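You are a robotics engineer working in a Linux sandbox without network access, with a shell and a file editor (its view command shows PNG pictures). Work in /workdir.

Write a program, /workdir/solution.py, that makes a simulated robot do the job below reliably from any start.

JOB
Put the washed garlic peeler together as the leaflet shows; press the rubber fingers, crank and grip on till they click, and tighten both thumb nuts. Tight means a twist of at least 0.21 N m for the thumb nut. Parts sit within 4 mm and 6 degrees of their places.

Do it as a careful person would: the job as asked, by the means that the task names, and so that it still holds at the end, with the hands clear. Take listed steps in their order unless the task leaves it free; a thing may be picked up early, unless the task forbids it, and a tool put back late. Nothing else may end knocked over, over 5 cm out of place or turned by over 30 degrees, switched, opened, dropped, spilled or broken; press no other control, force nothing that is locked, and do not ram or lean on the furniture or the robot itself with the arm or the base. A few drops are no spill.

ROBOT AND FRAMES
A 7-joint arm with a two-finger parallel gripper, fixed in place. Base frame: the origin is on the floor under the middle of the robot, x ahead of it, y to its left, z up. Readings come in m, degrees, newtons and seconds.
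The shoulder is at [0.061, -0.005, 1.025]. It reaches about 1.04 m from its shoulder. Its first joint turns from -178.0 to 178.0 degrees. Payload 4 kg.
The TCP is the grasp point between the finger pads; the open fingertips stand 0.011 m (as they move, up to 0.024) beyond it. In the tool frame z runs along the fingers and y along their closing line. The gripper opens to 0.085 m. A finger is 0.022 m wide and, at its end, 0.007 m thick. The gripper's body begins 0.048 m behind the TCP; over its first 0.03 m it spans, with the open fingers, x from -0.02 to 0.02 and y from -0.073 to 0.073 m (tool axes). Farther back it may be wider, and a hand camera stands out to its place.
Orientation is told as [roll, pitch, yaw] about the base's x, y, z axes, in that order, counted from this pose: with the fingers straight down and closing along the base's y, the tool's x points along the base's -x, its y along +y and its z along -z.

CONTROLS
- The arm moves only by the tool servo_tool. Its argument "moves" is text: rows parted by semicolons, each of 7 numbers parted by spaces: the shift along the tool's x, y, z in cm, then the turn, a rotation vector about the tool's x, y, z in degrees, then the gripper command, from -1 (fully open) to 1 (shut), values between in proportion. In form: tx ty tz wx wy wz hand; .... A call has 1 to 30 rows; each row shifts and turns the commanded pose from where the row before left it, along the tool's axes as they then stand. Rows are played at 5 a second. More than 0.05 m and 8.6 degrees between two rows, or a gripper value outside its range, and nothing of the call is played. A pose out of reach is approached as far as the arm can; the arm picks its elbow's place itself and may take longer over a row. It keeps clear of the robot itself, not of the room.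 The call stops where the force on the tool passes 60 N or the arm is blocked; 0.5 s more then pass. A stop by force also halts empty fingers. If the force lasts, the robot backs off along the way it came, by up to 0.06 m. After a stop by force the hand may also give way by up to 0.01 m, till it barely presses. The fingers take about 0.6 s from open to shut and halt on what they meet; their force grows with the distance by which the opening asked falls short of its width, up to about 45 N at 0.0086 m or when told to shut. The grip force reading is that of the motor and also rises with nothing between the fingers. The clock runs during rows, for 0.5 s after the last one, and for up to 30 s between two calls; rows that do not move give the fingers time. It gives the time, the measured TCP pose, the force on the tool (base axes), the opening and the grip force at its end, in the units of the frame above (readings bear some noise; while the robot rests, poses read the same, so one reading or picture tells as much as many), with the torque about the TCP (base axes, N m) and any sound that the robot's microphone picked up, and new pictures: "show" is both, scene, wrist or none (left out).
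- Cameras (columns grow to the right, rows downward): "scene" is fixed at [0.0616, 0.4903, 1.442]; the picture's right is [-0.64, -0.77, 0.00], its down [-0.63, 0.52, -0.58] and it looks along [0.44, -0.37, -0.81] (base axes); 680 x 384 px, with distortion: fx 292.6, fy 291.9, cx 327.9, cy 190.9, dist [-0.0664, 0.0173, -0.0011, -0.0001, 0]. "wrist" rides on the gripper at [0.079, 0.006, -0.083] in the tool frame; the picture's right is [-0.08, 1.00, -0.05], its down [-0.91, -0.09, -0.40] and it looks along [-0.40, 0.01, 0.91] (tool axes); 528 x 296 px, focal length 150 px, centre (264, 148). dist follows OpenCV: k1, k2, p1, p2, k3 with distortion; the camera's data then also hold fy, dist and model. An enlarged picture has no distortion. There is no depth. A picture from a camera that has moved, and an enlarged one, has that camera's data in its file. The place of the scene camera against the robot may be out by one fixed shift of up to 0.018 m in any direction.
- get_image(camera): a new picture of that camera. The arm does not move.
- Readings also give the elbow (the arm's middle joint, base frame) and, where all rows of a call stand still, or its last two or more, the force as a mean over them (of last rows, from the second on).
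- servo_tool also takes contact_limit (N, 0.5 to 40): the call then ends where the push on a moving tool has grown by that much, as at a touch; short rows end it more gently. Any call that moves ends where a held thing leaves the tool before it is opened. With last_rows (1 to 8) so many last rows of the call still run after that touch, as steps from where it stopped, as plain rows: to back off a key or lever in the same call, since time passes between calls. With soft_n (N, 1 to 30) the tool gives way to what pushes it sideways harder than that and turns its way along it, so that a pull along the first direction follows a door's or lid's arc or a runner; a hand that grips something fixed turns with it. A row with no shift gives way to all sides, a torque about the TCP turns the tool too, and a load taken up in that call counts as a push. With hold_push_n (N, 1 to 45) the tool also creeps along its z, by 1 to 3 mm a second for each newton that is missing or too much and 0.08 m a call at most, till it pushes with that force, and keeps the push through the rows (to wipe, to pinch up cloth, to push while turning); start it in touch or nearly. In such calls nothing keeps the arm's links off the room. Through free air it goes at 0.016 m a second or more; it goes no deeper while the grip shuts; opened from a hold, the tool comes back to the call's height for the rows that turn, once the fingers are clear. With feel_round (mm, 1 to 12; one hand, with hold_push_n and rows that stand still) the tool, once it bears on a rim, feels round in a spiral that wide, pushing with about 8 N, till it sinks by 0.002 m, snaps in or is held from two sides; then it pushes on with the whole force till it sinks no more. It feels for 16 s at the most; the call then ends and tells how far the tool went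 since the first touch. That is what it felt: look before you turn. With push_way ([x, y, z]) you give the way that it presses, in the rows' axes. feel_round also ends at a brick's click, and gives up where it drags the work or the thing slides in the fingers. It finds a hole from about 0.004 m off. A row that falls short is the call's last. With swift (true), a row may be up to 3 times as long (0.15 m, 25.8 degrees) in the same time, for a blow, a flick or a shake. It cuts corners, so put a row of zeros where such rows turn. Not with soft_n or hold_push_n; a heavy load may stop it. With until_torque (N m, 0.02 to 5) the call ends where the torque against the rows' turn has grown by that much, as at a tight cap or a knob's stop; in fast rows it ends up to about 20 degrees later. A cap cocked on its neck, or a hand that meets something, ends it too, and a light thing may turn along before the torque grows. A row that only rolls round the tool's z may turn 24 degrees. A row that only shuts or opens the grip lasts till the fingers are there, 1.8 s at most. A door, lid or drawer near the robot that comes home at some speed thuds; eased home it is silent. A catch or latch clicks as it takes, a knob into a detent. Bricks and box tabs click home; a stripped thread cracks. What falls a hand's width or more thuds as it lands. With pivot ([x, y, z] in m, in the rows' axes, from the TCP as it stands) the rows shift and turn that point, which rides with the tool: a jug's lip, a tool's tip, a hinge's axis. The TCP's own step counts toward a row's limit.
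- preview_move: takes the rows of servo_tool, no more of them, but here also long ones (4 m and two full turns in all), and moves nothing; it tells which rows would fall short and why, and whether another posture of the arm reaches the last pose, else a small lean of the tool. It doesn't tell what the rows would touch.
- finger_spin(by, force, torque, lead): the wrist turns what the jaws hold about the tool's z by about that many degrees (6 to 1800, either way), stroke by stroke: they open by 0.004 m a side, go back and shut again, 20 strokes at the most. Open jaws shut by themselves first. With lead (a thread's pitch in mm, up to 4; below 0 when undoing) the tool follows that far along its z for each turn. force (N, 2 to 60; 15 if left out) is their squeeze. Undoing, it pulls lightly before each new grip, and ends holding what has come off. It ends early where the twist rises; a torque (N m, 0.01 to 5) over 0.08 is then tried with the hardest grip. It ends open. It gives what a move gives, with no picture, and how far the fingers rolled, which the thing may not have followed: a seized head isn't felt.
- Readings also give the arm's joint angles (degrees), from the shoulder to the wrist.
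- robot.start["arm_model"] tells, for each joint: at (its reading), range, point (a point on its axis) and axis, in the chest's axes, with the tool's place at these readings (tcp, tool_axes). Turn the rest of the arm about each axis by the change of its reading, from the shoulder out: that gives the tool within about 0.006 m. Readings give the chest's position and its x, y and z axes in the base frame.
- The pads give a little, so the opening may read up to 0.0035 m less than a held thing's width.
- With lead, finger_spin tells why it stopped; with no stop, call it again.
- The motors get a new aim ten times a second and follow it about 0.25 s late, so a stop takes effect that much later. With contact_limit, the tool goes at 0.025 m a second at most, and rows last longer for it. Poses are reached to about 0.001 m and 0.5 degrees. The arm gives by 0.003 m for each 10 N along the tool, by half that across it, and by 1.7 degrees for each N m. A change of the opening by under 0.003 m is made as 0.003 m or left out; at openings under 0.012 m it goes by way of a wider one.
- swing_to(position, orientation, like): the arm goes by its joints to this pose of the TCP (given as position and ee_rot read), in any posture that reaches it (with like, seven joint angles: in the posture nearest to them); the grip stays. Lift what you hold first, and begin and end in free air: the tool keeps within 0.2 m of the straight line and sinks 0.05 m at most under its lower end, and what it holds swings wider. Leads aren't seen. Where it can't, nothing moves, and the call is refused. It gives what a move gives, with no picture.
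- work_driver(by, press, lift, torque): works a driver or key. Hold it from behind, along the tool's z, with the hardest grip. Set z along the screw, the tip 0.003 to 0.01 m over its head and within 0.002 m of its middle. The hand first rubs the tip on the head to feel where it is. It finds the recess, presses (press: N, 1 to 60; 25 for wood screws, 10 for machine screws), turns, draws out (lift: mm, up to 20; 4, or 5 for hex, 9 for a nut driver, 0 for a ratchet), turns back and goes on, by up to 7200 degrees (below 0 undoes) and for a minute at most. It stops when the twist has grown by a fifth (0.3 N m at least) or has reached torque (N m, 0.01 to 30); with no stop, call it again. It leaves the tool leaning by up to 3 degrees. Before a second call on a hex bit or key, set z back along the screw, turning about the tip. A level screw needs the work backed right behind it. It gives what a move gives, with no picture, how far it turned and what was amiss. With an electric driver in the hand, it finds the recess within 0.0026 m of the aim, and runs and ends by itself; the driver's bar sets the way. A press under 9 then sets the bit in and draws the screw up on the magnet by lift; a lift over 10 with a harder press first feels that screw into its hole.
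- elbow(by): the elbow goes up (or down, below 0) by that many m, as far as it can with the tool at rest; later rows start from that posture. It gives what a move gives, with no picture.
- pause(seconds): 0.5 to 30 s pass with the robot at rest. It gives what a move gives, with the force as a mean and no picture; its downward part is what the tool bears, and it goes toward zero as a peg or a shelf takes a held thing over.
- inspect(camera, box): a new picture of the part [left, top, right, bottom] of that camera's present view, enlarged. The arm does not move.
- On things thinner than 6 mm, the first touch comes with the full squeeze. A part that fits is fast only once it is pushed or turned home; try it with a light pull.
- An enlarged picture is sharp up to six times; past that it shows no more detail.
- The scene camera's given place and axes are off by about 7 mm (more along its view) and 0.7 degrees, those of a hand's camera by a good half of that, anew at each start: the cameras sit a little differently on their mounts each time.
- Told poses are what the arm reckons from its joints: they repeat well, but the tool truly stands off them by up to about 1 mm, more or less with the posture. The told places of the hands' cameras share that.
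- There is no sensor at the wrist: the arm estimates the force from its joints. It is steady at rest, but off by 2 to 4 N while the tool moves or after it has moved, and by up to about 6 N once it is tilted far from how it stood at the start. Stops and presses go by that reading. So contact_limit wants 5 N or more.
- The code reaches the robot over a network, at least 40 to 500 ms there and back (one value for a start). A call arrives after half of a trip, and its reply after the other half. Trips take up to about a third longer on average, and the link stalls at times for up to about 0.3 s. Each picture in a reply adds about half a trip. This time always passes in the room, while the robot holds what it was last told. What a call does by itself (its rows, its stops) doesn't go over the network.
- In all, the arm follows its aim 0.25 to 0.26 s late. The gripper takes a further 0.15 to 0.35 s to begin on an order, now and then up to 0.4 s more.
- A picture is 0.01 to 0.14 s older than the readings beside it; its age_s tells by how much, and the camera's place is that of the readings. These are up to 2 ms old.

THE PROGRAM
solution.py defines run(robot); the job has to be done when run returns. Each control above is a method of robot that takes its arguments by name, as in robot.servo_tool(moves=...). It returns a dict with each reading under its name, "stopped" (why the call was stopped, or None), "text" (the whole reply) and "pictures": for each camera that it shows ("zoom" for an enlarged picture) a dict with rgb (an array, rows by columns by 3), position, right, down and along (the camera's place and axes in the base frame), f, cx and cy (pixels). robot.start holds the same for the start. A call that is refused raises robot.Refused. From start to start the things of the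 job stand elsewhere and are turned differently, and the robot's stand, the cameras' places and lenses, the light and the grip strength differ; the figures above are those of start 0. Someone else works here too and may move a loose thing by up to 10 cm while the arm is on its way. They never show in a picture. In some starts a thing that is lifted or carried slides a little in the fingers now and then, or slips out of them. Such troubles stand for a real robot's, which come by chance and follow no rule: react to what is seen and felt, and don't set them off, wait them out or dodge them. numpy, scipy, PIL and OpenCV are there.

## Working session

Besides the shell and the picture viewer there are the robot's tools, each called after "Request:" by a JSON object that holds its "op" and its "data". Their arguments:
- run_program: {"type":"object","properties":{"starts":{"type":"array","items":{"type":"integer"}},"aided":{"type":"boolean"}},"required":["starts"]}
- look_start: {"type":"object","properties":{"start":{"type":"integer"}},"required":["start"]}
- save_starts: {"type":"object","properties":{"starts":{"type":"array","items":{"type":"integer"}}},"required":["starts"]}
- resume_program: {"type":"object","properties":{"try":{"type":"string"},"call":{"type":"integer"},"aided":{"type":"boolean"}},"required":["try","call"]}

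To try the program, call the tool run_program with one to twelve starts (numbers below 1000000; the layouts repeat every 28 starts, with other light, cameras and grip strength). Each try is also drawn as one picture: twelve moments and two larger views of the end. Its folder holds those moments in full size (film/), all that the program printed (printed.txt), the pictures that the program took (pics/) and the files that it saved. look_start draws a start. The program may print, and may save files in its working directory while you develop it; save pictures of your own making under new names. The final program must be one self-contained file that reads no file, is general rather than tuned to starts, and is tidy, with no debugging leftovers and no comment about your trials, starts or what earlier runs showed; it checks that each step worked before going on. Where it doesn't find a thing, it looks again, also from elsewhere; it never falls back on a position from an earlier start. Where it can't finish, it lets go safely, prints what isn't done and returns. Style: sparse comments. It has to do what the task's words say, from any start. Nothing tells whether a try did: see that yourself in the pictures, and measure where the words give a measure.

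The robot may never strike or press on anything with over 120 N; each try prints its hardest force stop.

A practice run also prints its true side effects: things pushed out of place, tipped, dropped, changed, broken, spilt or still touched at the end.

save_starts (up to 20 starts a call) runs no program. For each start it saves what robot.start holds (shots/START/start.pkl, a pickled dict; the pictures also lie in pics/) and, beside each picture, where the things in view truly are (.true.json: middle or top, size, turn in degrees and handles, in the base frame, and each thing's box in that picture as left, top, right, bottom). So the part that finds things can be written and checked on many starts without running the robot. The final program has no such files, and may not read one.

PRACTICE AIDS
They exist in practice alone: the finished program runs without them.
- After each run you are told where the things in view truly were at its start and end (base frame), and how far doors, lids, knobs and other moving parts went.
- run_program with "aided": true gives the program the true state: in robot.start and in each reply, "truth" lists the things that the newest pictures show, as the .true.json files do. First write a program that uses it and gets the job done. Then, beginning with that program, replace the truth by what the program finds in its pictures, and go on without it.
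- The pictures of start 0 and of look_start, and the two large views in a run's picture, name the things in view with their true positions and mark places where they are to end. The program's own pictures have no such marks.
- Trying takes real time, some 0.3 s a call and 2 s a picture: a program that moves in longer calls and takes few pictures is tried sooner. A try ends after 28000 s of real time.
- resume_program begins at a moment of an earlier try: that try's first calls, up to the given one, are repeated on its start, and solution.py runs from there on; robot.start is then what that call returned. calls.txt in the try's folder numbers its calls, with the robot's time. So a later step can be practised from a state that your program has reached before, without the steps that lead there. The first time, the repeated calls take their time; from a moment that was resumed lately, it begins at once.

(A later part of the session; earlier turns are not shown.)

View /workdir/v/m.png

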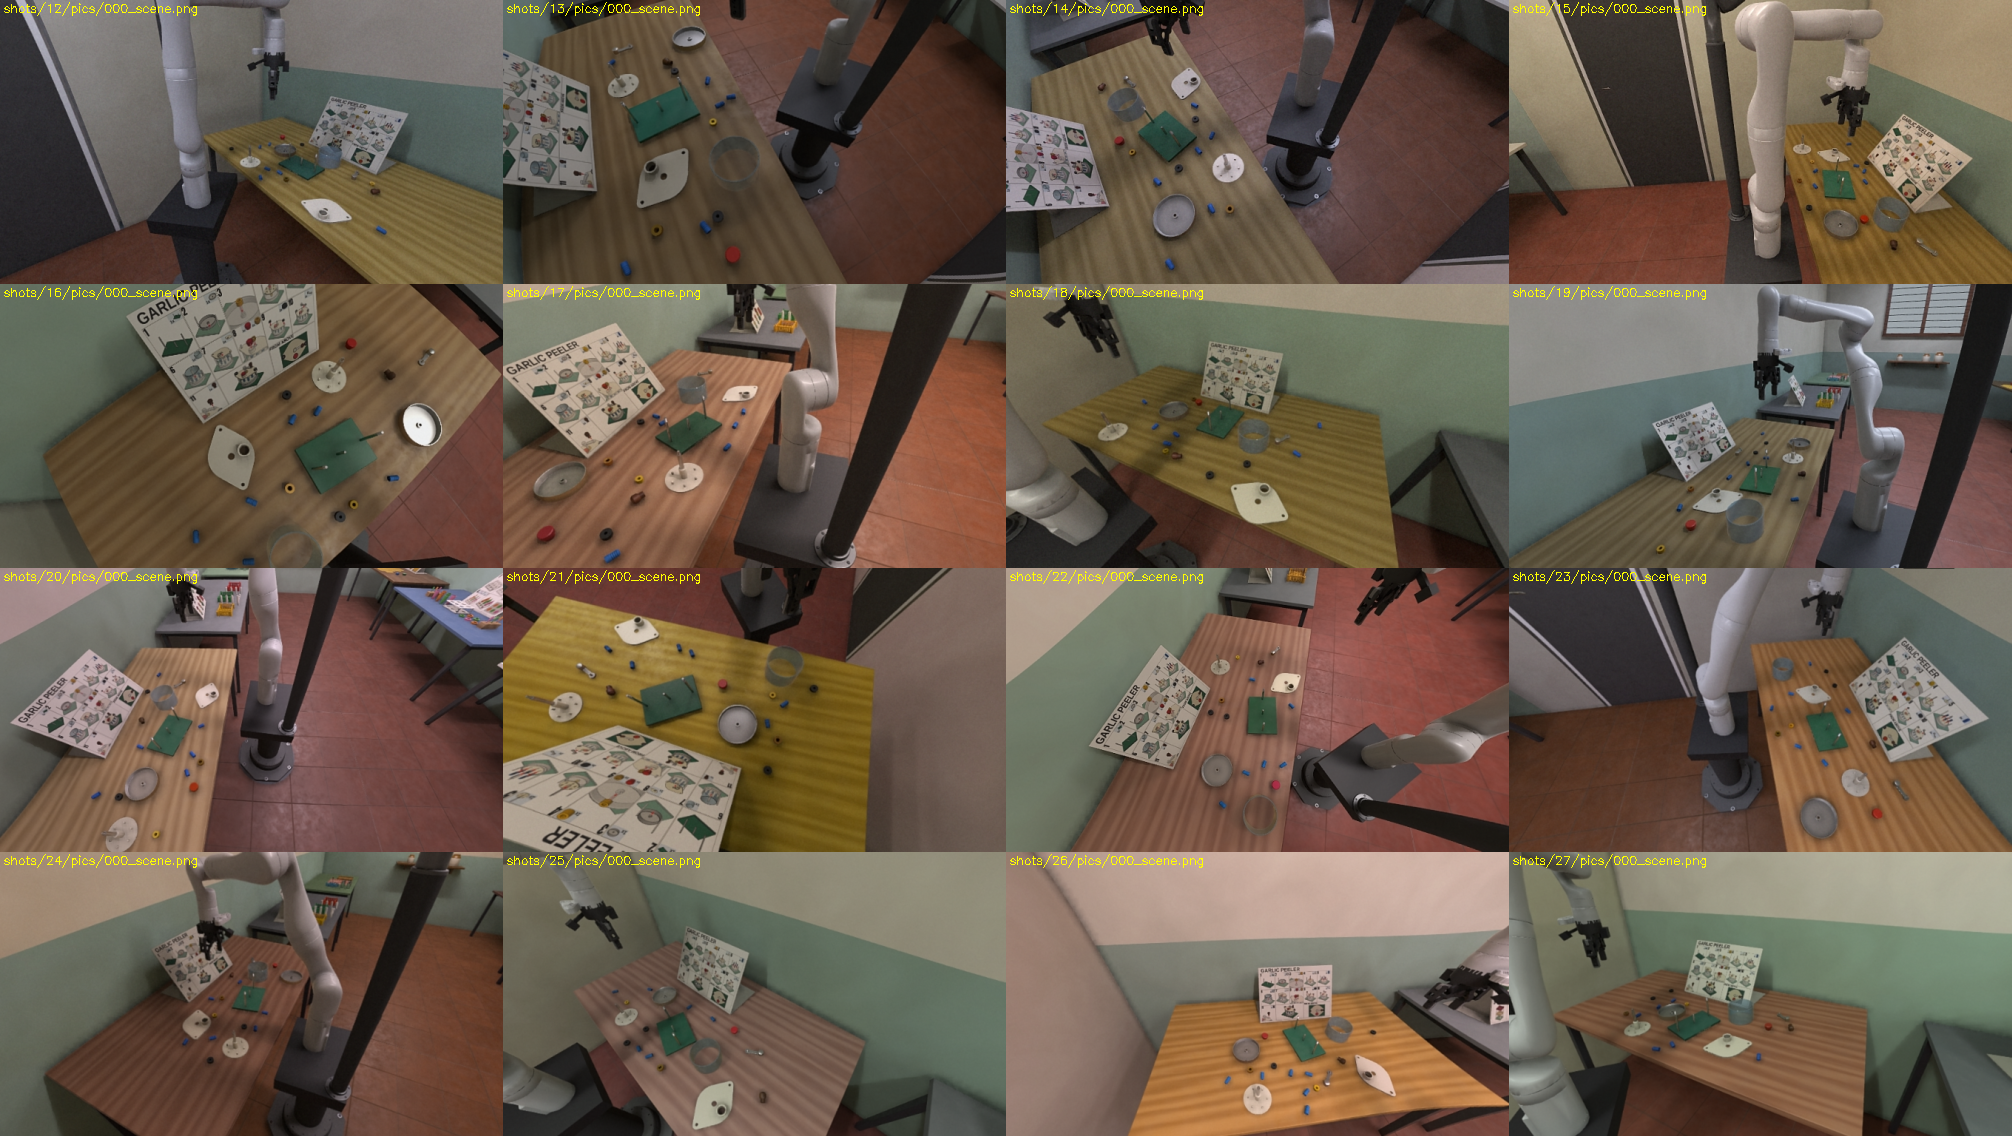

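```bash
cd /workdir && ls && cat src/00_head.py src/10_solids.py src/30_view.py
```

```text
cal.pkl
dev0.py
gfit.py
lib0.py
mont.py
pics
runs
shots
solution.py
src
start0
t_cal.py
t_pad.py
t_shape.py
v
"""Puts the garlic peeler together with a wrist camera and a two-finger gripper."""
from dataclasses import dataclass, replace

import cv2
import numpy as np
from scipy import ndimage
from scipy.spatial.transform import Rotation

X, Y, Z = np.eye(3)
MM = 1e-3


class Trouble(Exception):
    """A step didn't go as it should."""


def turn(vector):
    """Rotation matrix of a rotation vector in degrees."""
    return cv2.Rodrigues(np.radians(np.asarray(vector, float)))[0]


def turn_of(matrix):
    return Rotation.from_matrix(matrix).as_rotvec(degrees=True)


def norm(v):
    return np.linalg.norm(v, axis=-1)


def unit(v):
    return v / np.maximum(norm(v), 1e-12)[..., None]


def heading(v):
    return np.degrees(np.arctan2(v[1], v[0]))


def level(angle):
    a = np.radians(angle)
    return np.stack([np.cos(a), np.sin(a), np.zeros_like(a)], -1)


def wrap(angle, period=360):
    return (angle + period / 2) % period - period / 2


def between(a, b):
    return np.degrees(np.arctan2(norm(np.cross(a, b)), np.sum(a * b, -1)))


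def aligning(a, b):
    """The shortest rotation that takes direction a to direction b."""
    axis = np.cross(a, b)
    return turn(unit(axis if norm(axis) > 1e-9 else np.cross(a, [0.6, 0.8, 0.1])) * between(a, b))


@dataclass(frozen=True, eq=False)
class Pose:
    p: np.ndarray
    R: np.ndarray

    def __matmul__(self, other):
        if isinstance(other, Pose):
            return Pose(self.p + self.R @ other.p, self.R @ other.R)
        return np.asarray(other) @ self.R.T + self.p

    @property
    def inv(self):
        return Pose(-self.R.T @ self.p, self.R.T)

    @property
    def axis(self):
        return self.R[:, 2]

    @property
    def yaw(self):
        return heading(self.R[:, 0])

    @property
    def tilt(self):
        return between(self.axis, Z)

    def moved(self, by):
        return Pose(self.p + by, self.R)


def upright(p, yaw=0.0):
    return Pose(np.asarray(p, float), turn(Z * yaw))


# ---------------------------------------------------------------- solids

class Lathe:
    """A solid of revolution; its (radius, height) profile runs anticlockwise."""

    def __init__(self, profile, at=(0, 0), scale=1.0):
        self.profile = np.array(profile, float) * scale
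        self.at = np.array([*at, 0.0]) * scale
        self.a, self.b = self.profile, np.roll(self.profile, -1, 0)
        along = unit(self.b - self.a)
        self.normals = np.c_[along[:, 1], -along[:, 0]]

    def edges(self, eye, step):
        """Yields points, tangents, outward normals, and whether the surface turns away there."""
        eye = eye - self.at
        for k, ((r, h), (r2, h2)) in enumerate(zip(self.a, self.b)):
            before, after = self.normals[k - 1], self.normals[k]
            if r > 0:
                out = level(np.linspace(0, 360, max(16, int(6.3 * r / step)), endpoint=False))
                points = out * r + Z * h
                faces = [np.sum((out * n[0] + Z * n[1]) * (eye - points), 1) > 0 for n in (before, after)]
                rim = faces[0] ^ faces[1]
                keep = rim | (faces[0] & (before @ after < 0.5))
                mean = unit(before + after)
                yield ((points + self.at)[keep], np.cross(Z, out)[keep],
                       (out * mean[0] + Z * mean[1])[keep], rim[keep])
            if max(r, r2) > 0 and abs(after[0]) > 0.05:
                cos = (r + (h - eye[2]) * after[1] / after[0]) / max(norm(eye[:2]), 1e-9)
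                count = max(1, round(np.hypot(r2 - r, h2 - h) * norm(unit(eye)[:2]) / step))
                t = (np.arange(count)[:, None] + 0.5) / count
                for side in (-1, 1) if abs(cos) < 1 else ():
                    out = level(heading(eye) + side * np.degrees(np.arccos(cos)))
                    slant = out * (r2 - r) + Z * (h2 - h)
                    yield (self.at + out * r + Z * h + t * slant, np.tile(unit(slant), (count, 1)),
                           np.tile(out * after[0] + Z * after[1], (count, 1)), np.ones(count, bool))

    def crossings(self, points, ways):
        """Whether each line meets the solid ahead of its point, and behind it."""
        p, d = (points - self.at)[:, None], ways[:, None]
        (r, h), (dr, dh) = self.a.T, (self.b - self.a).T
        u, v = r * dh + dr * (p[..., 2] - h), dr * d[..., 2]
        a = dh ** 2 * np.sum(d[..., :2] ** 2, -1) - v ** 2
        b = dh ** 2 * np.sum(d[..., :2] * p[..., :2], -1) - u * v
        c = dh ** 2 * np.sum(p[..., :2] ** 2, -1) - u ** 2
        with np.errstate(all="ignore"):
            root = np.sqrt(np.where(dh == 0, 0, b * b - a * c))
            t = np.stack([-b - root, -b + root]) / a
            radius = np.hypot(p[..., 0] + t * d[..., 0], p[..., 1] + t * d[..., 1])
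            share = np.where(dh == 0, (radius - r) / dr, (p[..., 2] + t * d[..., 2] - h) / dh)
        hit = (share >= 0) & (share <= 1)
        return (hit & (t > 0)).any((0, 2)), (hit & (t < 0)).any((0, 2))


class Prism:
    """A convex outline, anticlockwise, drawn out from one height to another."""

    def __init__(self, outline, low, high, holes=(), scale=1.0):
        self.a = np.c_[np.array(outline, float), np.zeros(len(outline))] * scale
        self.low, self.high = low * scale, high * scale
        self.holes = np.array(holes, float).reshape(-1, 3) * scale
        sides = np.roll(self.a, -1, 0) - self.a
        self.along, self.marks = unit(sides), np.r_[0, np.cumsum(norm(sides))]
        self.normals = np.cross(self.along, Z)

    def edges(self, eye, step):
        run = np.arange(step / 2, self.marks[-1], step)
        k = np.searchsorted(self.marks, run) - 1
        outline = self.a[k] + self.along[k] * (run - self.marks[k])[:, None]
        facing = np.sum(self.normals * (eye - self.a), 1) > 0
        for h, sign in (self.low, -1), (self.high, 1):
            cap = (eye[2] - h) * sign > 0
            keep = facing[k] | cap
            yield ((outline + Z * h)[keep], self.along[k][keep],
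                   unit(self.normals[k] + Z * sign)[keep], (facing[k] ^ cap)[keep])
        heights = np.arange(self.low + step / 2, self.high, step)[:, None]
        for i in np.flatnonzero(facing ^ np.roll(facing, 1)):
            same = np.ones_like(heights)
            yield (self.a[i] + Z * heights, same * Z,
                   same * unit(self.normals[i] + self.normals[i - 1]), same[:, 0] > 0)
        for x, y, r in self.holes:
            out = level(np.linspace(0, 360, max(16, int(6.3 * r / step)), endpoint=False))
            yield out * r + [x, y, self.high], np.cross(Z, out), unit(Z - out), np.zeros(len(out), bool)

    def crossings(self, points, ways):
        normals = np.r_[self.normals, [Z, -Z]]
        offsets = np.r_[np.sum(self.normals * self.a, 1), self.high, -self.low]
        slope = ways @ normals.T + 1e-12
        t = (offsets - points @ normals.T) / slope
        enter, leave = np.where(slope < 0, t, -np.inf).max(1), np.where(slope > 0, t, np.inf).min(1)
        return (enter < leave) & (leave > 0), (enter < leave) & (enter < 0)


def rectangle(x0, x1, y0, y1):
    return [(x0, y0), (x1, y0), (x1, y1), (x0, y1)]


# ---------------------------------------------------------------- pictures

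class View:
    """A picture with its camera."""

    def __init__(self, picture, mount_error=None):
        axes = np.c_[picture["right"], picture["down"], picture["along"]]
        self.told = Pose(np.array(picture["position"], float), Rotation.from_matrix(axes).as_matrix())
        self.camera = self.told @ mount_error if mount_error else self.told
        self.rgb = np.asarray(picture["rgb"])
        self.f, self.centre = picture["f"], np.array([picture["cx"], picture["cy"]]) - 0.5
        self.size = np.array(self.rgb.shape[1::-1])
        self.hand = []
        r, g, b = cv2.GaussianBlur(self.rgb.astype(np.float32), (0, 0), 0.7).transpose(2, 0, 1)
        self.tones = np.dstack([(r + g + b) / 3 + 15, 1.5 * (r - g), 1.2 * (b - (r + g) / 2)])

    def project(self, points, camera=None):
        q = (camera or self.camera).inv @ points
        return self.centre + self.f * q[..., :2] / np.maximum(q[..., 2:], 1e-4)

    def rays(self, pixels):
        q = (np.asarray(pixels) - self.centre) / self.f
        return np.concatenate([q, np.ones_like(q[..., :1])], -1) @ self.camera.R.T

    def on_plane(self, pixels, z):
        rays = self.rays(pixels)
        return self.camera.p + rays * ((z - self.camera.p[2]) / np.minimum(rays[..., 2:], -1e-3))

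    def shows(self, pixels, margin=3):
        return np.all((pixels >= margin) & (pixels < self.size - 1 - margin), -1)

    def pixel_size(self, point):
        return max((self.camera.inv @ point)[2], 0.03) / self.f

    def sample(self, image, pixels):
        pixels = np.asarray(pixels, np.float32)
        return cv2.remap(image, pixels[..., 0], pixels[..., 1], cv2.INTER_LINEAR, borderMode=cv2.BORDER_REPLICATE)


@dataclass
class Contour:
    """The visible edges of a shape: points in its own frame, their pixels and outward normals."""
    points: np.ndarray
    pixels: np.ndarray
    normals: np.ndarray
    outer: np.ndarray

    def __getitem__(self, keep):
        return Contour(self.points[keep], self.pixels[keep], self.normals[keep], self.outer[keep])

    def lonely(self, gap=3.5):
        """Which points have no second edge running close beside them."""
        d = self.pixels[None] - self.pixels[:, None]
        across = abs(np.sum(d * self.normals[:, None], -1))
        beside = (across > 0.8) & (across < gap) & (np.sum(d * d, -1) - across ** 2 < 4)
        return ~(beside & (abs(self.normals @ self.normals.T) > 0.9)).any(1)


def contour(view, solids, pose, blockers=(), spacing=3.0, clear=False):
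    eye = pose.inv @ view.camera.p
    step = spacing * view.pixel_size(pose.p)
    points, tangents, normals, rim = (
        np.concatenate(c) for c in zip(*(e for s in solids for e in s.edges(eye, step))))
    pixels = view.project(pose @ points)
    lifted = points + normals * 0.12 * MM
    seen, ways = view.shows(pixels), unit(eye - lifted)
    for solid in solids:
        ahead, behind = solid.crossings(lifted, ways)
        seen &= ~ahead | clear
        rim &= ~behind & ~ahead
    for others, place in [*blockers, *view.hand]:
        into = place.inv @ pose
        for solid in others:
            seen[seen] = ~solid.crossings(into @ (lifted + ways * 0.5 * MM)[seen], ways[seen] @ into.R.T)[0]
    along = unit(view.project(pose @ (points + tangents * 1e-5)) - pixels)
    across = np.c_[along[:, 1], -along[:, 0]]
    across[np.sum(across * (view.project(pose @ lifted) - pixels), 1) < 0] *= -1
    return Contour(points, pixels, across, rim)[seen]


def find_edges(view, line, reach):
    """For each contour point: how far out along its normal the likeliest edge lies, and how plain it is."""
    t = np.arange(-reach - 1.5, reach + 1.75, 0.5)
    side = np.c_[-line.normals[:, 1], line.normals[:, 0]][:, None]
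    grid = line.pixels[:, None] + line.normals[:, None] * t[:, None]
    tones = sum(view.sample(view.tones, grid + side * k) for k in (-1.3, 0, 1.3)) / 3
    slope = norm(ndimage.gaussian_filter1d(tones, 1.2, axis=1, order=1, mode="nearest"))
    slope *= 2 / tones[..., 0].mean(1, keepdims=True)
    left, mid, right, t = slope[:, 2:-4], slope[:, 3:-3], slope[:, 4:-2], t[3:-3]
    worth = np.where((mid >= left) & (mid > right), np.sqrt(mid), 0) * np.exp(-(t / reach) ** 2)
    rows, best = np.arange(len(mid)), worth.argmax(1)
    left, mid, right = left[rows, best], mid[rows, best], right[rows, best]
    offset = t[best] + 0.25 * np.clip((right - left) / np.maximum(2 * mid - left - right, 1e-9), -1, 1)
    return offset, np.clip((mid - 0.012) / 0.04, 0, 1) * (worth[rows, best] > 0)


def solve(misses, x, weights, width, prior):
    """A few robust Gauss-Newton steps; prior holds the weights that keep x near zero."""
    x = np.array(x, float)
    miss = misses(x)
    slopes = np.stack([(misses(x + e * 1e-3) - miss) / 1e-3 for e in np.eye(len(x))], 1)
    step = np.zeros_like(x)
    for _ in range(5):
        w = weights / (1 + ((miss + slopes @ step) / width) ** 2) ** 2
        step = -np.linalg.solve(slopes.T @ (slopes * w[:, None]) + np.diag(prior), slopes.T @ (w * miss) + prior * x)
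    return x + step
```

```bash
cd /workdir && cat lib0.py dev0.py && cat t_shape.py t_pad.py t_cal.py
```

```text
import numpy as np, pickle, cv2
from scipy.spatial.transform import Rotation as Ro
R0=np.diag([-1.,1,-1])
def rot_of(e): return Ro.from_euler('xyz',e,degrees=True).as_matrix()@R0
def eul(R): return [float(x) for x in Ro.from_matrix(R@R0.T).as_euler('xyz',degrees=True)]
class Arm:
    def __init__(s,robot):
        s.robot=robot;s.last=robot.start;s.hand=1-2*robot.start['grip_width']/0.085 if 'grip_width' in robot.start else -1
        s.hand=float(np.clip(s.hand,-1,1))
    @property
    def p(s): return np.array(s.last['position'])
    @property
    def R(s): return rot_of(s.last['ee_rot'])
    def rows(s,p,R,hand,step=0.04,ang=8):
        d=np.array(p)-s.p;w=Ro.from_matrix(s.R.T@R).as_rotvec(degrees=True)
        n=int(max(1,np.ceil(np.linalg.norm(d)/step),np.ceil(np.linalg.norm(w)/ang)))
        Rk=s.R;out=[]
        for k in range(n):
            out.append([*(Rk.T@d/n*100),*(w/n),hand]);Rk=Rk@Ro.from_rotvec(w/n,degrees=True).as_matrix()
        return out
    def play(s,rows,**kw):
        for i in range(0,len(rows),30):
            s.last=s.robot.servo_tool(moves='; '.join(' '.join('%.4f'%x for x in r) for r in rows[i:i+30]),**kw)
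            if s.last['stopped']: print('STOP',s.last['stopped']);break
        return s.last
    def go(s,p=None,R=None,hand=None,step=0.04,ang=8,still=0,**kw):
        if hand is not None: s.hand=hand
        return s.play(s.rows(s.p if p is None else p,s.R if R is None else R,s.hand,step,ang)+[[0]*6+[s.hand]]*still,**kw)
def proj(c,P):
    d=np.asarray(P)-c['position'];z=d@c['along']
    return np.stack([c['cx']+c['f']*(d@c['right'])/z,c['cy']+c['f']*(d@c['down'])/z],-1)
def zoom(robot,cam,c,P,rad):
    u=proj(c,P);z=(np.asarray(P)-c['position'])@c['along'];h=max(rad*c['f']/z,10)
    H,W=c['rgb'].shape[:2]
    box=[int(max(0,u[0]-h)),int(max(0,u[1]-h)),int(min(W,u[0]+h)),int(min(H,u[1]+h))]
    return robot.inspect(camera=cam,box=box)
S=np.array([0.06,0,1.025])
def pose(az,tilt_out,tilt_side,spin):
    Rz=Ro.from_euler('z',az,degrees=True).as_matrix()
    return Rz@Ro.from_rotvec([tilt_side,-tilt_out,0],degrees=True).as_matrix()@Ro.from_euler('z',spin,degrees=True).as_matrix()@np.diag([1.,-1,-1])
def spin_of(a):
    az=np.degrees(np.arctan2(a.p[1],a.p[0]-.06));x=a.R[:,0]
    return az,(np.degrees(np.arctan2(x[1],x[0]))-az+180)%360-180
def unwind(a):
    j7=a.last['joint angles'][6];az,sp=spin_of(a)
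    if abs(sp-j7)>180: sp-=360*np.sign(sp-j7)
    n=int(abs(sp)//20)+1
    a.play([[0,0,0,0,0,sp/n,-1]]*n)
from gfit import *
CAL=pickle.load(open('cal.pkl','rb'));S0=0.974*MM
DS={f:pickle.load(open(f'runs/{f}/data.pkl','rb')) for f in ['008_start0','008_start28']}
def views_of(tag):
    out=[]
    for f,D in DS.items():
        y=CAL[f];out+=[(f,View(o['pic'],Pose(y[:3]*MM,turn(y[3:6])))) for o in D['out'] if o['tag']==tag]
    return out
def old(ns):
    import json
    y=CAL['008_start0']
    return [('008_start0',View(dict(json.load(open(f'runs/005_start0/pics/{n:03d}_zoom.json')),rgb=cv2.imread(f'runs/005_start0/pics/{n:03d}_zoom.png')[...,::-1]),Pose(y[:3]*MM,turn(y[3:6])))) for n in ns]
L=lambda p,at=(0,0):Lathe(p,at,S0)
def hullof(cs):
    from scipy.spatial import ConvexHull
    P=np.concatenate([level(np.arange(0,360,7.5))[:,:2]*r+[x,0] for x,r in cs]);v=ConvexHull(P).vertices
    return P[np.roll(v,-np.argmax(P[v,0]))]
def pin(r,lo,hi,dr,dh): return [(0,lo),(r,lo),(r,hi-dh),(r-dr,hi),(0,hi)]
M={
'base':(dict(t=12,rx=84,r=4,H=115.3,dr=1,dh=2,pr=4,ph=62,pdr=1,pdh=2,th=97),lambda t,rx,r,H,dr,dh,pr,ph,pdr,pdh,th:[Prism(rectangle(-100,100,-70,70),0,t,scale=S0),L(pin(pr,t,ph,pdr,pdh))]+[L(pin(r,t,H,dr,dh),(k*rx,0)) for k in(-1,1)],[.507,.339],-48.4),
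'rotor':(dict(R=56,t=4,hr=11,hh=43,hdr=2.5,hdh=3,sr=6,sh=95,tr=4,H=106.7,pr=3.5,ph=13,pR=38,tdr=1,tdh=2,pdr=.7),lambda R,t,hr,hh,hdr,hdh,sr,sh,tr,H,pr,ph,pR,tdr,tdh,pdr:[L([(0,0),(R,0),(R,t),(hr,t),(hr,hh-hdh),(hr-hdr,hh),(sr,hh),(sr,sh),(tr,sh),(tr,H-tdh),(tr-tdr,H),(0,H)])]+[L(pin(pr,t,ph,pdr,1.5),level(a)[:2]*pR) for a in range(0,360,60)],[.311,.344],-70),
'collar':(dict(R=11,H=12,ri=4.5,rc=5.5,hc=1),lambda R,H,ri,rc,hc:[L([(ri,0),(R,0),(R,H),(rc,H),(ri,H-hc)])],[.351,.449],0),
'nut':(dict(R=13.7,H=14,ri=4),lambda R,H,ri:[L([(ri,0),(R,0),(R,H),(ri,H)])],[.339,.211],0),
'stopper':(dict(r=13,h=11,R=17,H=24,c=2,ch=2),lambda r,h,R,H,c,ch:[L([(0,0),(r-1,0),(r,1.5),(r,h),(R,h),(R,H-ch),(R-c,H),(0,H)])],[.287,.621],0),
'pan':(dict(R=66.5,H=22,Ri=64,t=3,hr=9,hh=12,ri=4.5),lambda R,H,Ri,t,hr,hh,ri:[L([(ri,0),(R,0),(R,H),(Ri,H),(Ri,t),(hr,t),(hr,hh),(ri,hh)])],[.455,.555],0),
'drum':(dict(R=62.2,H=75,Ri=59.2),lambda R,H,Ri:[L([(Ri,0),(R,0),(R,H),(Ri,H)])],[.724,.243],0),
'lid':(dict(R=66,ex=84,er=14,t=6,hx=84,hr=4.7,cr=9,tx=0,ty=-40,tR=17,tr=13.5,H=24),lambda R,ex,er,t,hx,hr,cr,tx,ty,tR,tr,H:[Prism(hullof([(0,R),(ex,er),(-ex,er)]),0,t,[(0,0,cr),(hx,0,hr),(-hx,0,hr)],S0),L([(tr,t),(tR,t),(tR,H),(tr,H)],(tx,ty))],[.63,.102],121),
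'crank':(dict(d=58,hr=11,hh=20,er=11,t=6,w=7,pr=3.5,ph=18,z0=0.01,et=6),lambda d,hr,hh,er,t,w,pr,ph,z0,et:[L([(0,0),(hr,0),(hr,hh),(0,hh)]),Prism(rectangle(0,d,-w,w),z0,t,scale=S0),L([(0,0),(er,0),(er,et),(pr,et),(pr,ph-1.7),(pr-1,ph),(0,ph)],(d,0))],[.618+.0182,-.035+.0216],-130),
'finger':(dict(R=8,h=12,p=3.5,g=1.1,H=30,tr=5,th=4,ri=4.5,last=8),lambda R,h,p,g,H,tr,th,ri,last:[L([(0,10),(3.5,10),(3.5,1),(ri,0),(R,0),(R,h)]+[q for k in range(4) for q in[(R-g,h+p*(k+.5)),(R if k<3 else last,h+p*(k+1))]]+[(tr,H),(0,H)])],[.226,.483],124),
'grip':(dict(r=9,h=13,R=13,h2=22,h3=30,tr=8,H=36,r3=12.5),lambda r,h,R,h2,h3,tr,H,r3:[L([(0,0),(r,0),(r,h),(R,h2),(r3,h3),(tr,H),(0,H)])],[.876,.093],-108),
'bush':(dict(r=9,h=5.5,R=13,H=17,ri=6.5),lambda r,h,R,H,ri:[L([(ri,0),(r,0),(r,h),(R,h),(R,H),(ri,H)])],[.686,.375],0),
}
LIE={'finger':lambda t:Pose(np.array([-15,0,7.7])*S0,turn(Y*(90+t))),'grip':lambda t:Pose(np.array([0,0,13])*S0,turn(Y*(80+t)))@Pose(-18*S0*Z,np.eye(3))}
def run(name,reaches=(10,7,5,4,3,2.5,2,2),vs=None):
    P,mk,xy,yaw=M[name];vs=vs or views_of(name)
    if name=='lid': vs=[v for v in vs if v[0]=='008_start0']
    n=len(P);x0=list(P.values())+[0]*8;items=[]
    for f,v in vs:
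        k=n+4*(f!='008_start0');m=len(x0);x0+=[0,0]
        def fn(x,v=v,k=k,m=m): return contour(v,mk(*x[:n]),upright(np.array([*xy,.7371])+x[k:k+3]*MM+v.camera.R[:,:2]@x[m:m+2]*MM,yaw+x[k+3])@LIE.get(name,lambda t:upright([0,0,0]))(x[n+7] if name=='grip' else 0),spacing=4,clear=name=='drum')
        items.append((v,fn,lambda l,r:l.lonely(3),[*range(n),*range(k,k+4),m,m+1,n+7]))
    x,lines,m=gfit(x0,items,[.3]*n+[.01,.01,300,.01]*2+[60]*(len(x0)-n-8),reaches)
    print(name,{k:round(float(v),2) for k,v in zip(P,x)},x[n:n+8],'view shifts',np.abs(x[n+8:]).max().round(2),round(m,2))
    return [draw(it[0],[l],1) for it,l in zip(items,lines)]
if __name__=='__main__':
    ims=[]
    for name in sys.argv[1:]:
        r=run(name,vs=old([15,20]) if name=='grip' else old([45,50]) if name=='bush' else None,reaches=(5,4,3,2.5,2,2) if name not in('grip','bush') else (12,12,8,8,5,4,3,2,2));ims+=[r[i] for i in {'grip':[0,1],'bush':[0,1],'base':[4,5,7],'rotor':[3,4,5],'pan':[0,2,3]}.get(name,[0,1,2])]
    mont(ims,3,1.2)
from gfit import *
def pads(w,hw,rc,rz,th,g,tip):
    a=np.radians(np.linspace(0,90,7))
    q=np.c_[hw-rc+rc*np.cos(a),tip-rz+rz*np.sin(a)]
    o=np.r_[[[hw,tip-37]],q,(q*[-1,1])[::-1],[[-hw,tip-37]]]
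    return [Prism(o,w/2+g,w/2+g+th,scale=MM),Prism(o,-w/2-g-th,-w/2-g,scale=MM)]
PF=Pose(np.zeros(3),np.c_[X,Z,-Y])
def tipz(w): return 11+np.sqrt(57.15**2-(w/2-4.9)**2)-43.04
items=[];x0=[11,4,4,5.2,0,0,0,0,0];prior=[1e-2]*9;runs=['008_start0','008_start28','008_start4','008_start9']
for f in runs:
    D=pickle.load(open(f'runs/{f}/data.pkl','rb'));T={t['name']:t for t in D['start']['truth']};b=T['peeler base']
    views=[View(o['pic']) for o in D['out'] if o['tag']=='cal']
    s0=sum(b['size'])/.4553;B=np.array([*b['centre'][:2],b['foot_top_z'][0]+.012*s0])
    xc,_,m=calib(views,B,b['yaw'],s0);n=len(x0);x0+=list(xc[:11]);prior+=[1e-3]*11
    try: views+=[View(o['pic']) for o in pickle.load(open(f'runs/007{f[3:]}/data.pkl','rb'))['out'] if o['tag']=='cal']
    except FileNotFoundError: pass
    for v in views:
        def fn(x,v=v,n=n,B=B,b=b,s0=s0):
            y=x[n:];v.camera=v.told@Pose(y[:3]*MM,turn(y[3:6]))
            return contour(v,[Prism(rectangle(-100,100,-70,70),-12,0,scale=s0*(1+y[10]/100)*MM)],upright(B+y[6:9]*MM,b['yaw']+y[9]),spacing=5)
        items.append((v,fn,lambda l,r:l.outer&(l.points[:,2]>-1e-4),range(n,n+11)))
    for k,o in enumerate([o for o in D['out'] if o['tag']=='fing']):
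        v=View(o['pic']);L=o['last'];tool=Pose(np.array(L['position']),Rotation.from_euler('xyz',L['ee_rot'],degrees=True).as_matrix()@np.diag([-1.,1,-1]))
        if k==0:
            ms=[(Pose(np.array(q['last']['position']),Rotation.from_euler('xyz',q['last']['ee_rot'],degrees=True).as_matrix()@np.diag([-1.,1,-1])).inv@View(q['pic']).told) for q in D['out']]
            mount=Pose(np.mean([m.p for m in ms],0),Rotation.from_matrix([m.R for m in ms]).mean().as_matrix());print('mount sd',np.std([m.p for m in ms],0)*1000)
        tool=v.told@mount.inv;w=L['grip_width']*1000;print(w)
        def fn(x,v=v,n=n,tool=tool,w=w,k=k):
            y=x[n:];v.camera=v.told@Pose(y[:3]*MM,turn(y[3:6]))
            return contour(v,pads(w,*x[:5],tipz(w)+x[5+k]),tool@PF)
        def keep(l,r,w=w): return l.outer&((abs(l.points[:,2])<(w/2+2)*MM)|(l.points[:,1]>(tipz(w)-9)*MM))&(l.points[:,1]>(tipz(w)-30)*MM)
        items.append((v,fn,keep,[0,1,2,3,4,5+k,*range(n,n+6)]));v.pad=True
x,lines,m=gfit(x0,items,prior,(14,10,6,4,2.5,2,2))
print(x[:9],m)
for i,f in enumerate(runs): print(f,x[9+11*i:20+11*i],np.array(x0[9+11*i:15+11*i]))
mont([draw(it[0],[l],1) for it,l in zip(items,lines) if hasattr(it[0],'pad')],4,.95)
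pickle.dump({f:x[9+11*i:20+11*i] for i,f in enumerate(runs)},open('cal.pkl','wb'))
import pickle,sys,glob
for f in ['00_head','10_solids','30_view']: exec(open(f'src/{f}.py').read())
ALL=False
from mont import mont
def draw(view,lines,k=2):
    im=cv2.resize(np.ascontiguousarray(view.rgb[...,::-1]),None,fx=k,fy=k,interpolation=cv2.INTER_CUBIC)
    for l in lines:
        for u,o in zip(l.pixels,l.outer): cv2.circle(im,tuple(np.round(((u+.5)*k-.5)*16).astype(int)),10,(0,255,0) if o else (255,0,255),-1,cv2.LINE_AA,4)
    return im
def calib(views,B,yaw,s0,verbose=False,usef=False):
    # x: cam t(3) r(3); base x y z yaw; scale ; thickness; bias ; f
    x=np.zeros(14)
    def unpack(x): return Pose(x[:3]*MM,turn(x[3:6])),upright(B+x[6:9]*MM,yaw+x[9]),s0*(1+x[10]/100)
    for reach in [14,8,4,2.5,2,2]:
        E,P,s=unpack(x);obs=[]
        for v in views:
            v.camera=v.told@E
            l=contour(v,[Prism(rectangle(-100,100,-70,70),-12,0,scale=s*MM)],P)
            l=l[l.outer&(l.points[:,2]>-1e-4)] if reach>5 or not ALL else l[l.lonely(5)&(l.points[:,2]>-1e-4)]
            o,w=find_edges(v,l,reach);obs.append((v,l,l.pixels+l.normals*o[:,None],w))
        def misses(y):
            E,P,s2=unpack(y)
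            return np.concatenate([np.sum(l.normals*((v.project(P@(l.points*s2/s*[1,1+y[11]/100,1]),v.told@E)-v.centre)*(1+y[13]/100)+v.centre-u),1)+y[12] for v,l,u,w in obs])
        W=np.concatenate([o[3] for o in obs])
        x=solve(misses,x,W,reach/2,np.r_[[1e-3]*11,1e6,1e-2 if usef else 1e6,1e6])
    m=misses(x)
    if verbose: mont([draw(v,[l],1) for v,l,u,w in obs],3)
    return x,unpack(x),np.median(abs(m))
if __name__=='__main__':
  np.set_printoptions(precision=2,suppress=True,linewidth=200)
  for f in sorted(glob.glob('runs/00[78]*/data.pkl'),key=lambda f:f[8:]):
    D=pickle.load(open(f,'rb'));T={t['name']:t for t in D['start']['truth']};b=T['peeler base']
    views=[View(o['pic']) for o in D['out'] if o['tag']=='cal']
    s0=sum(b['size'])/.4553
    B=np.array([*b['centre'][:2],b['foot_top_z'][0]+.012*s0])
    for vs,uf,ALL in [(views,False,False),(views,True,False)]:
        x,_,m=calib(vs,B,b['yaw'],s0,True,uf);print(f,x,round(m,3))
```

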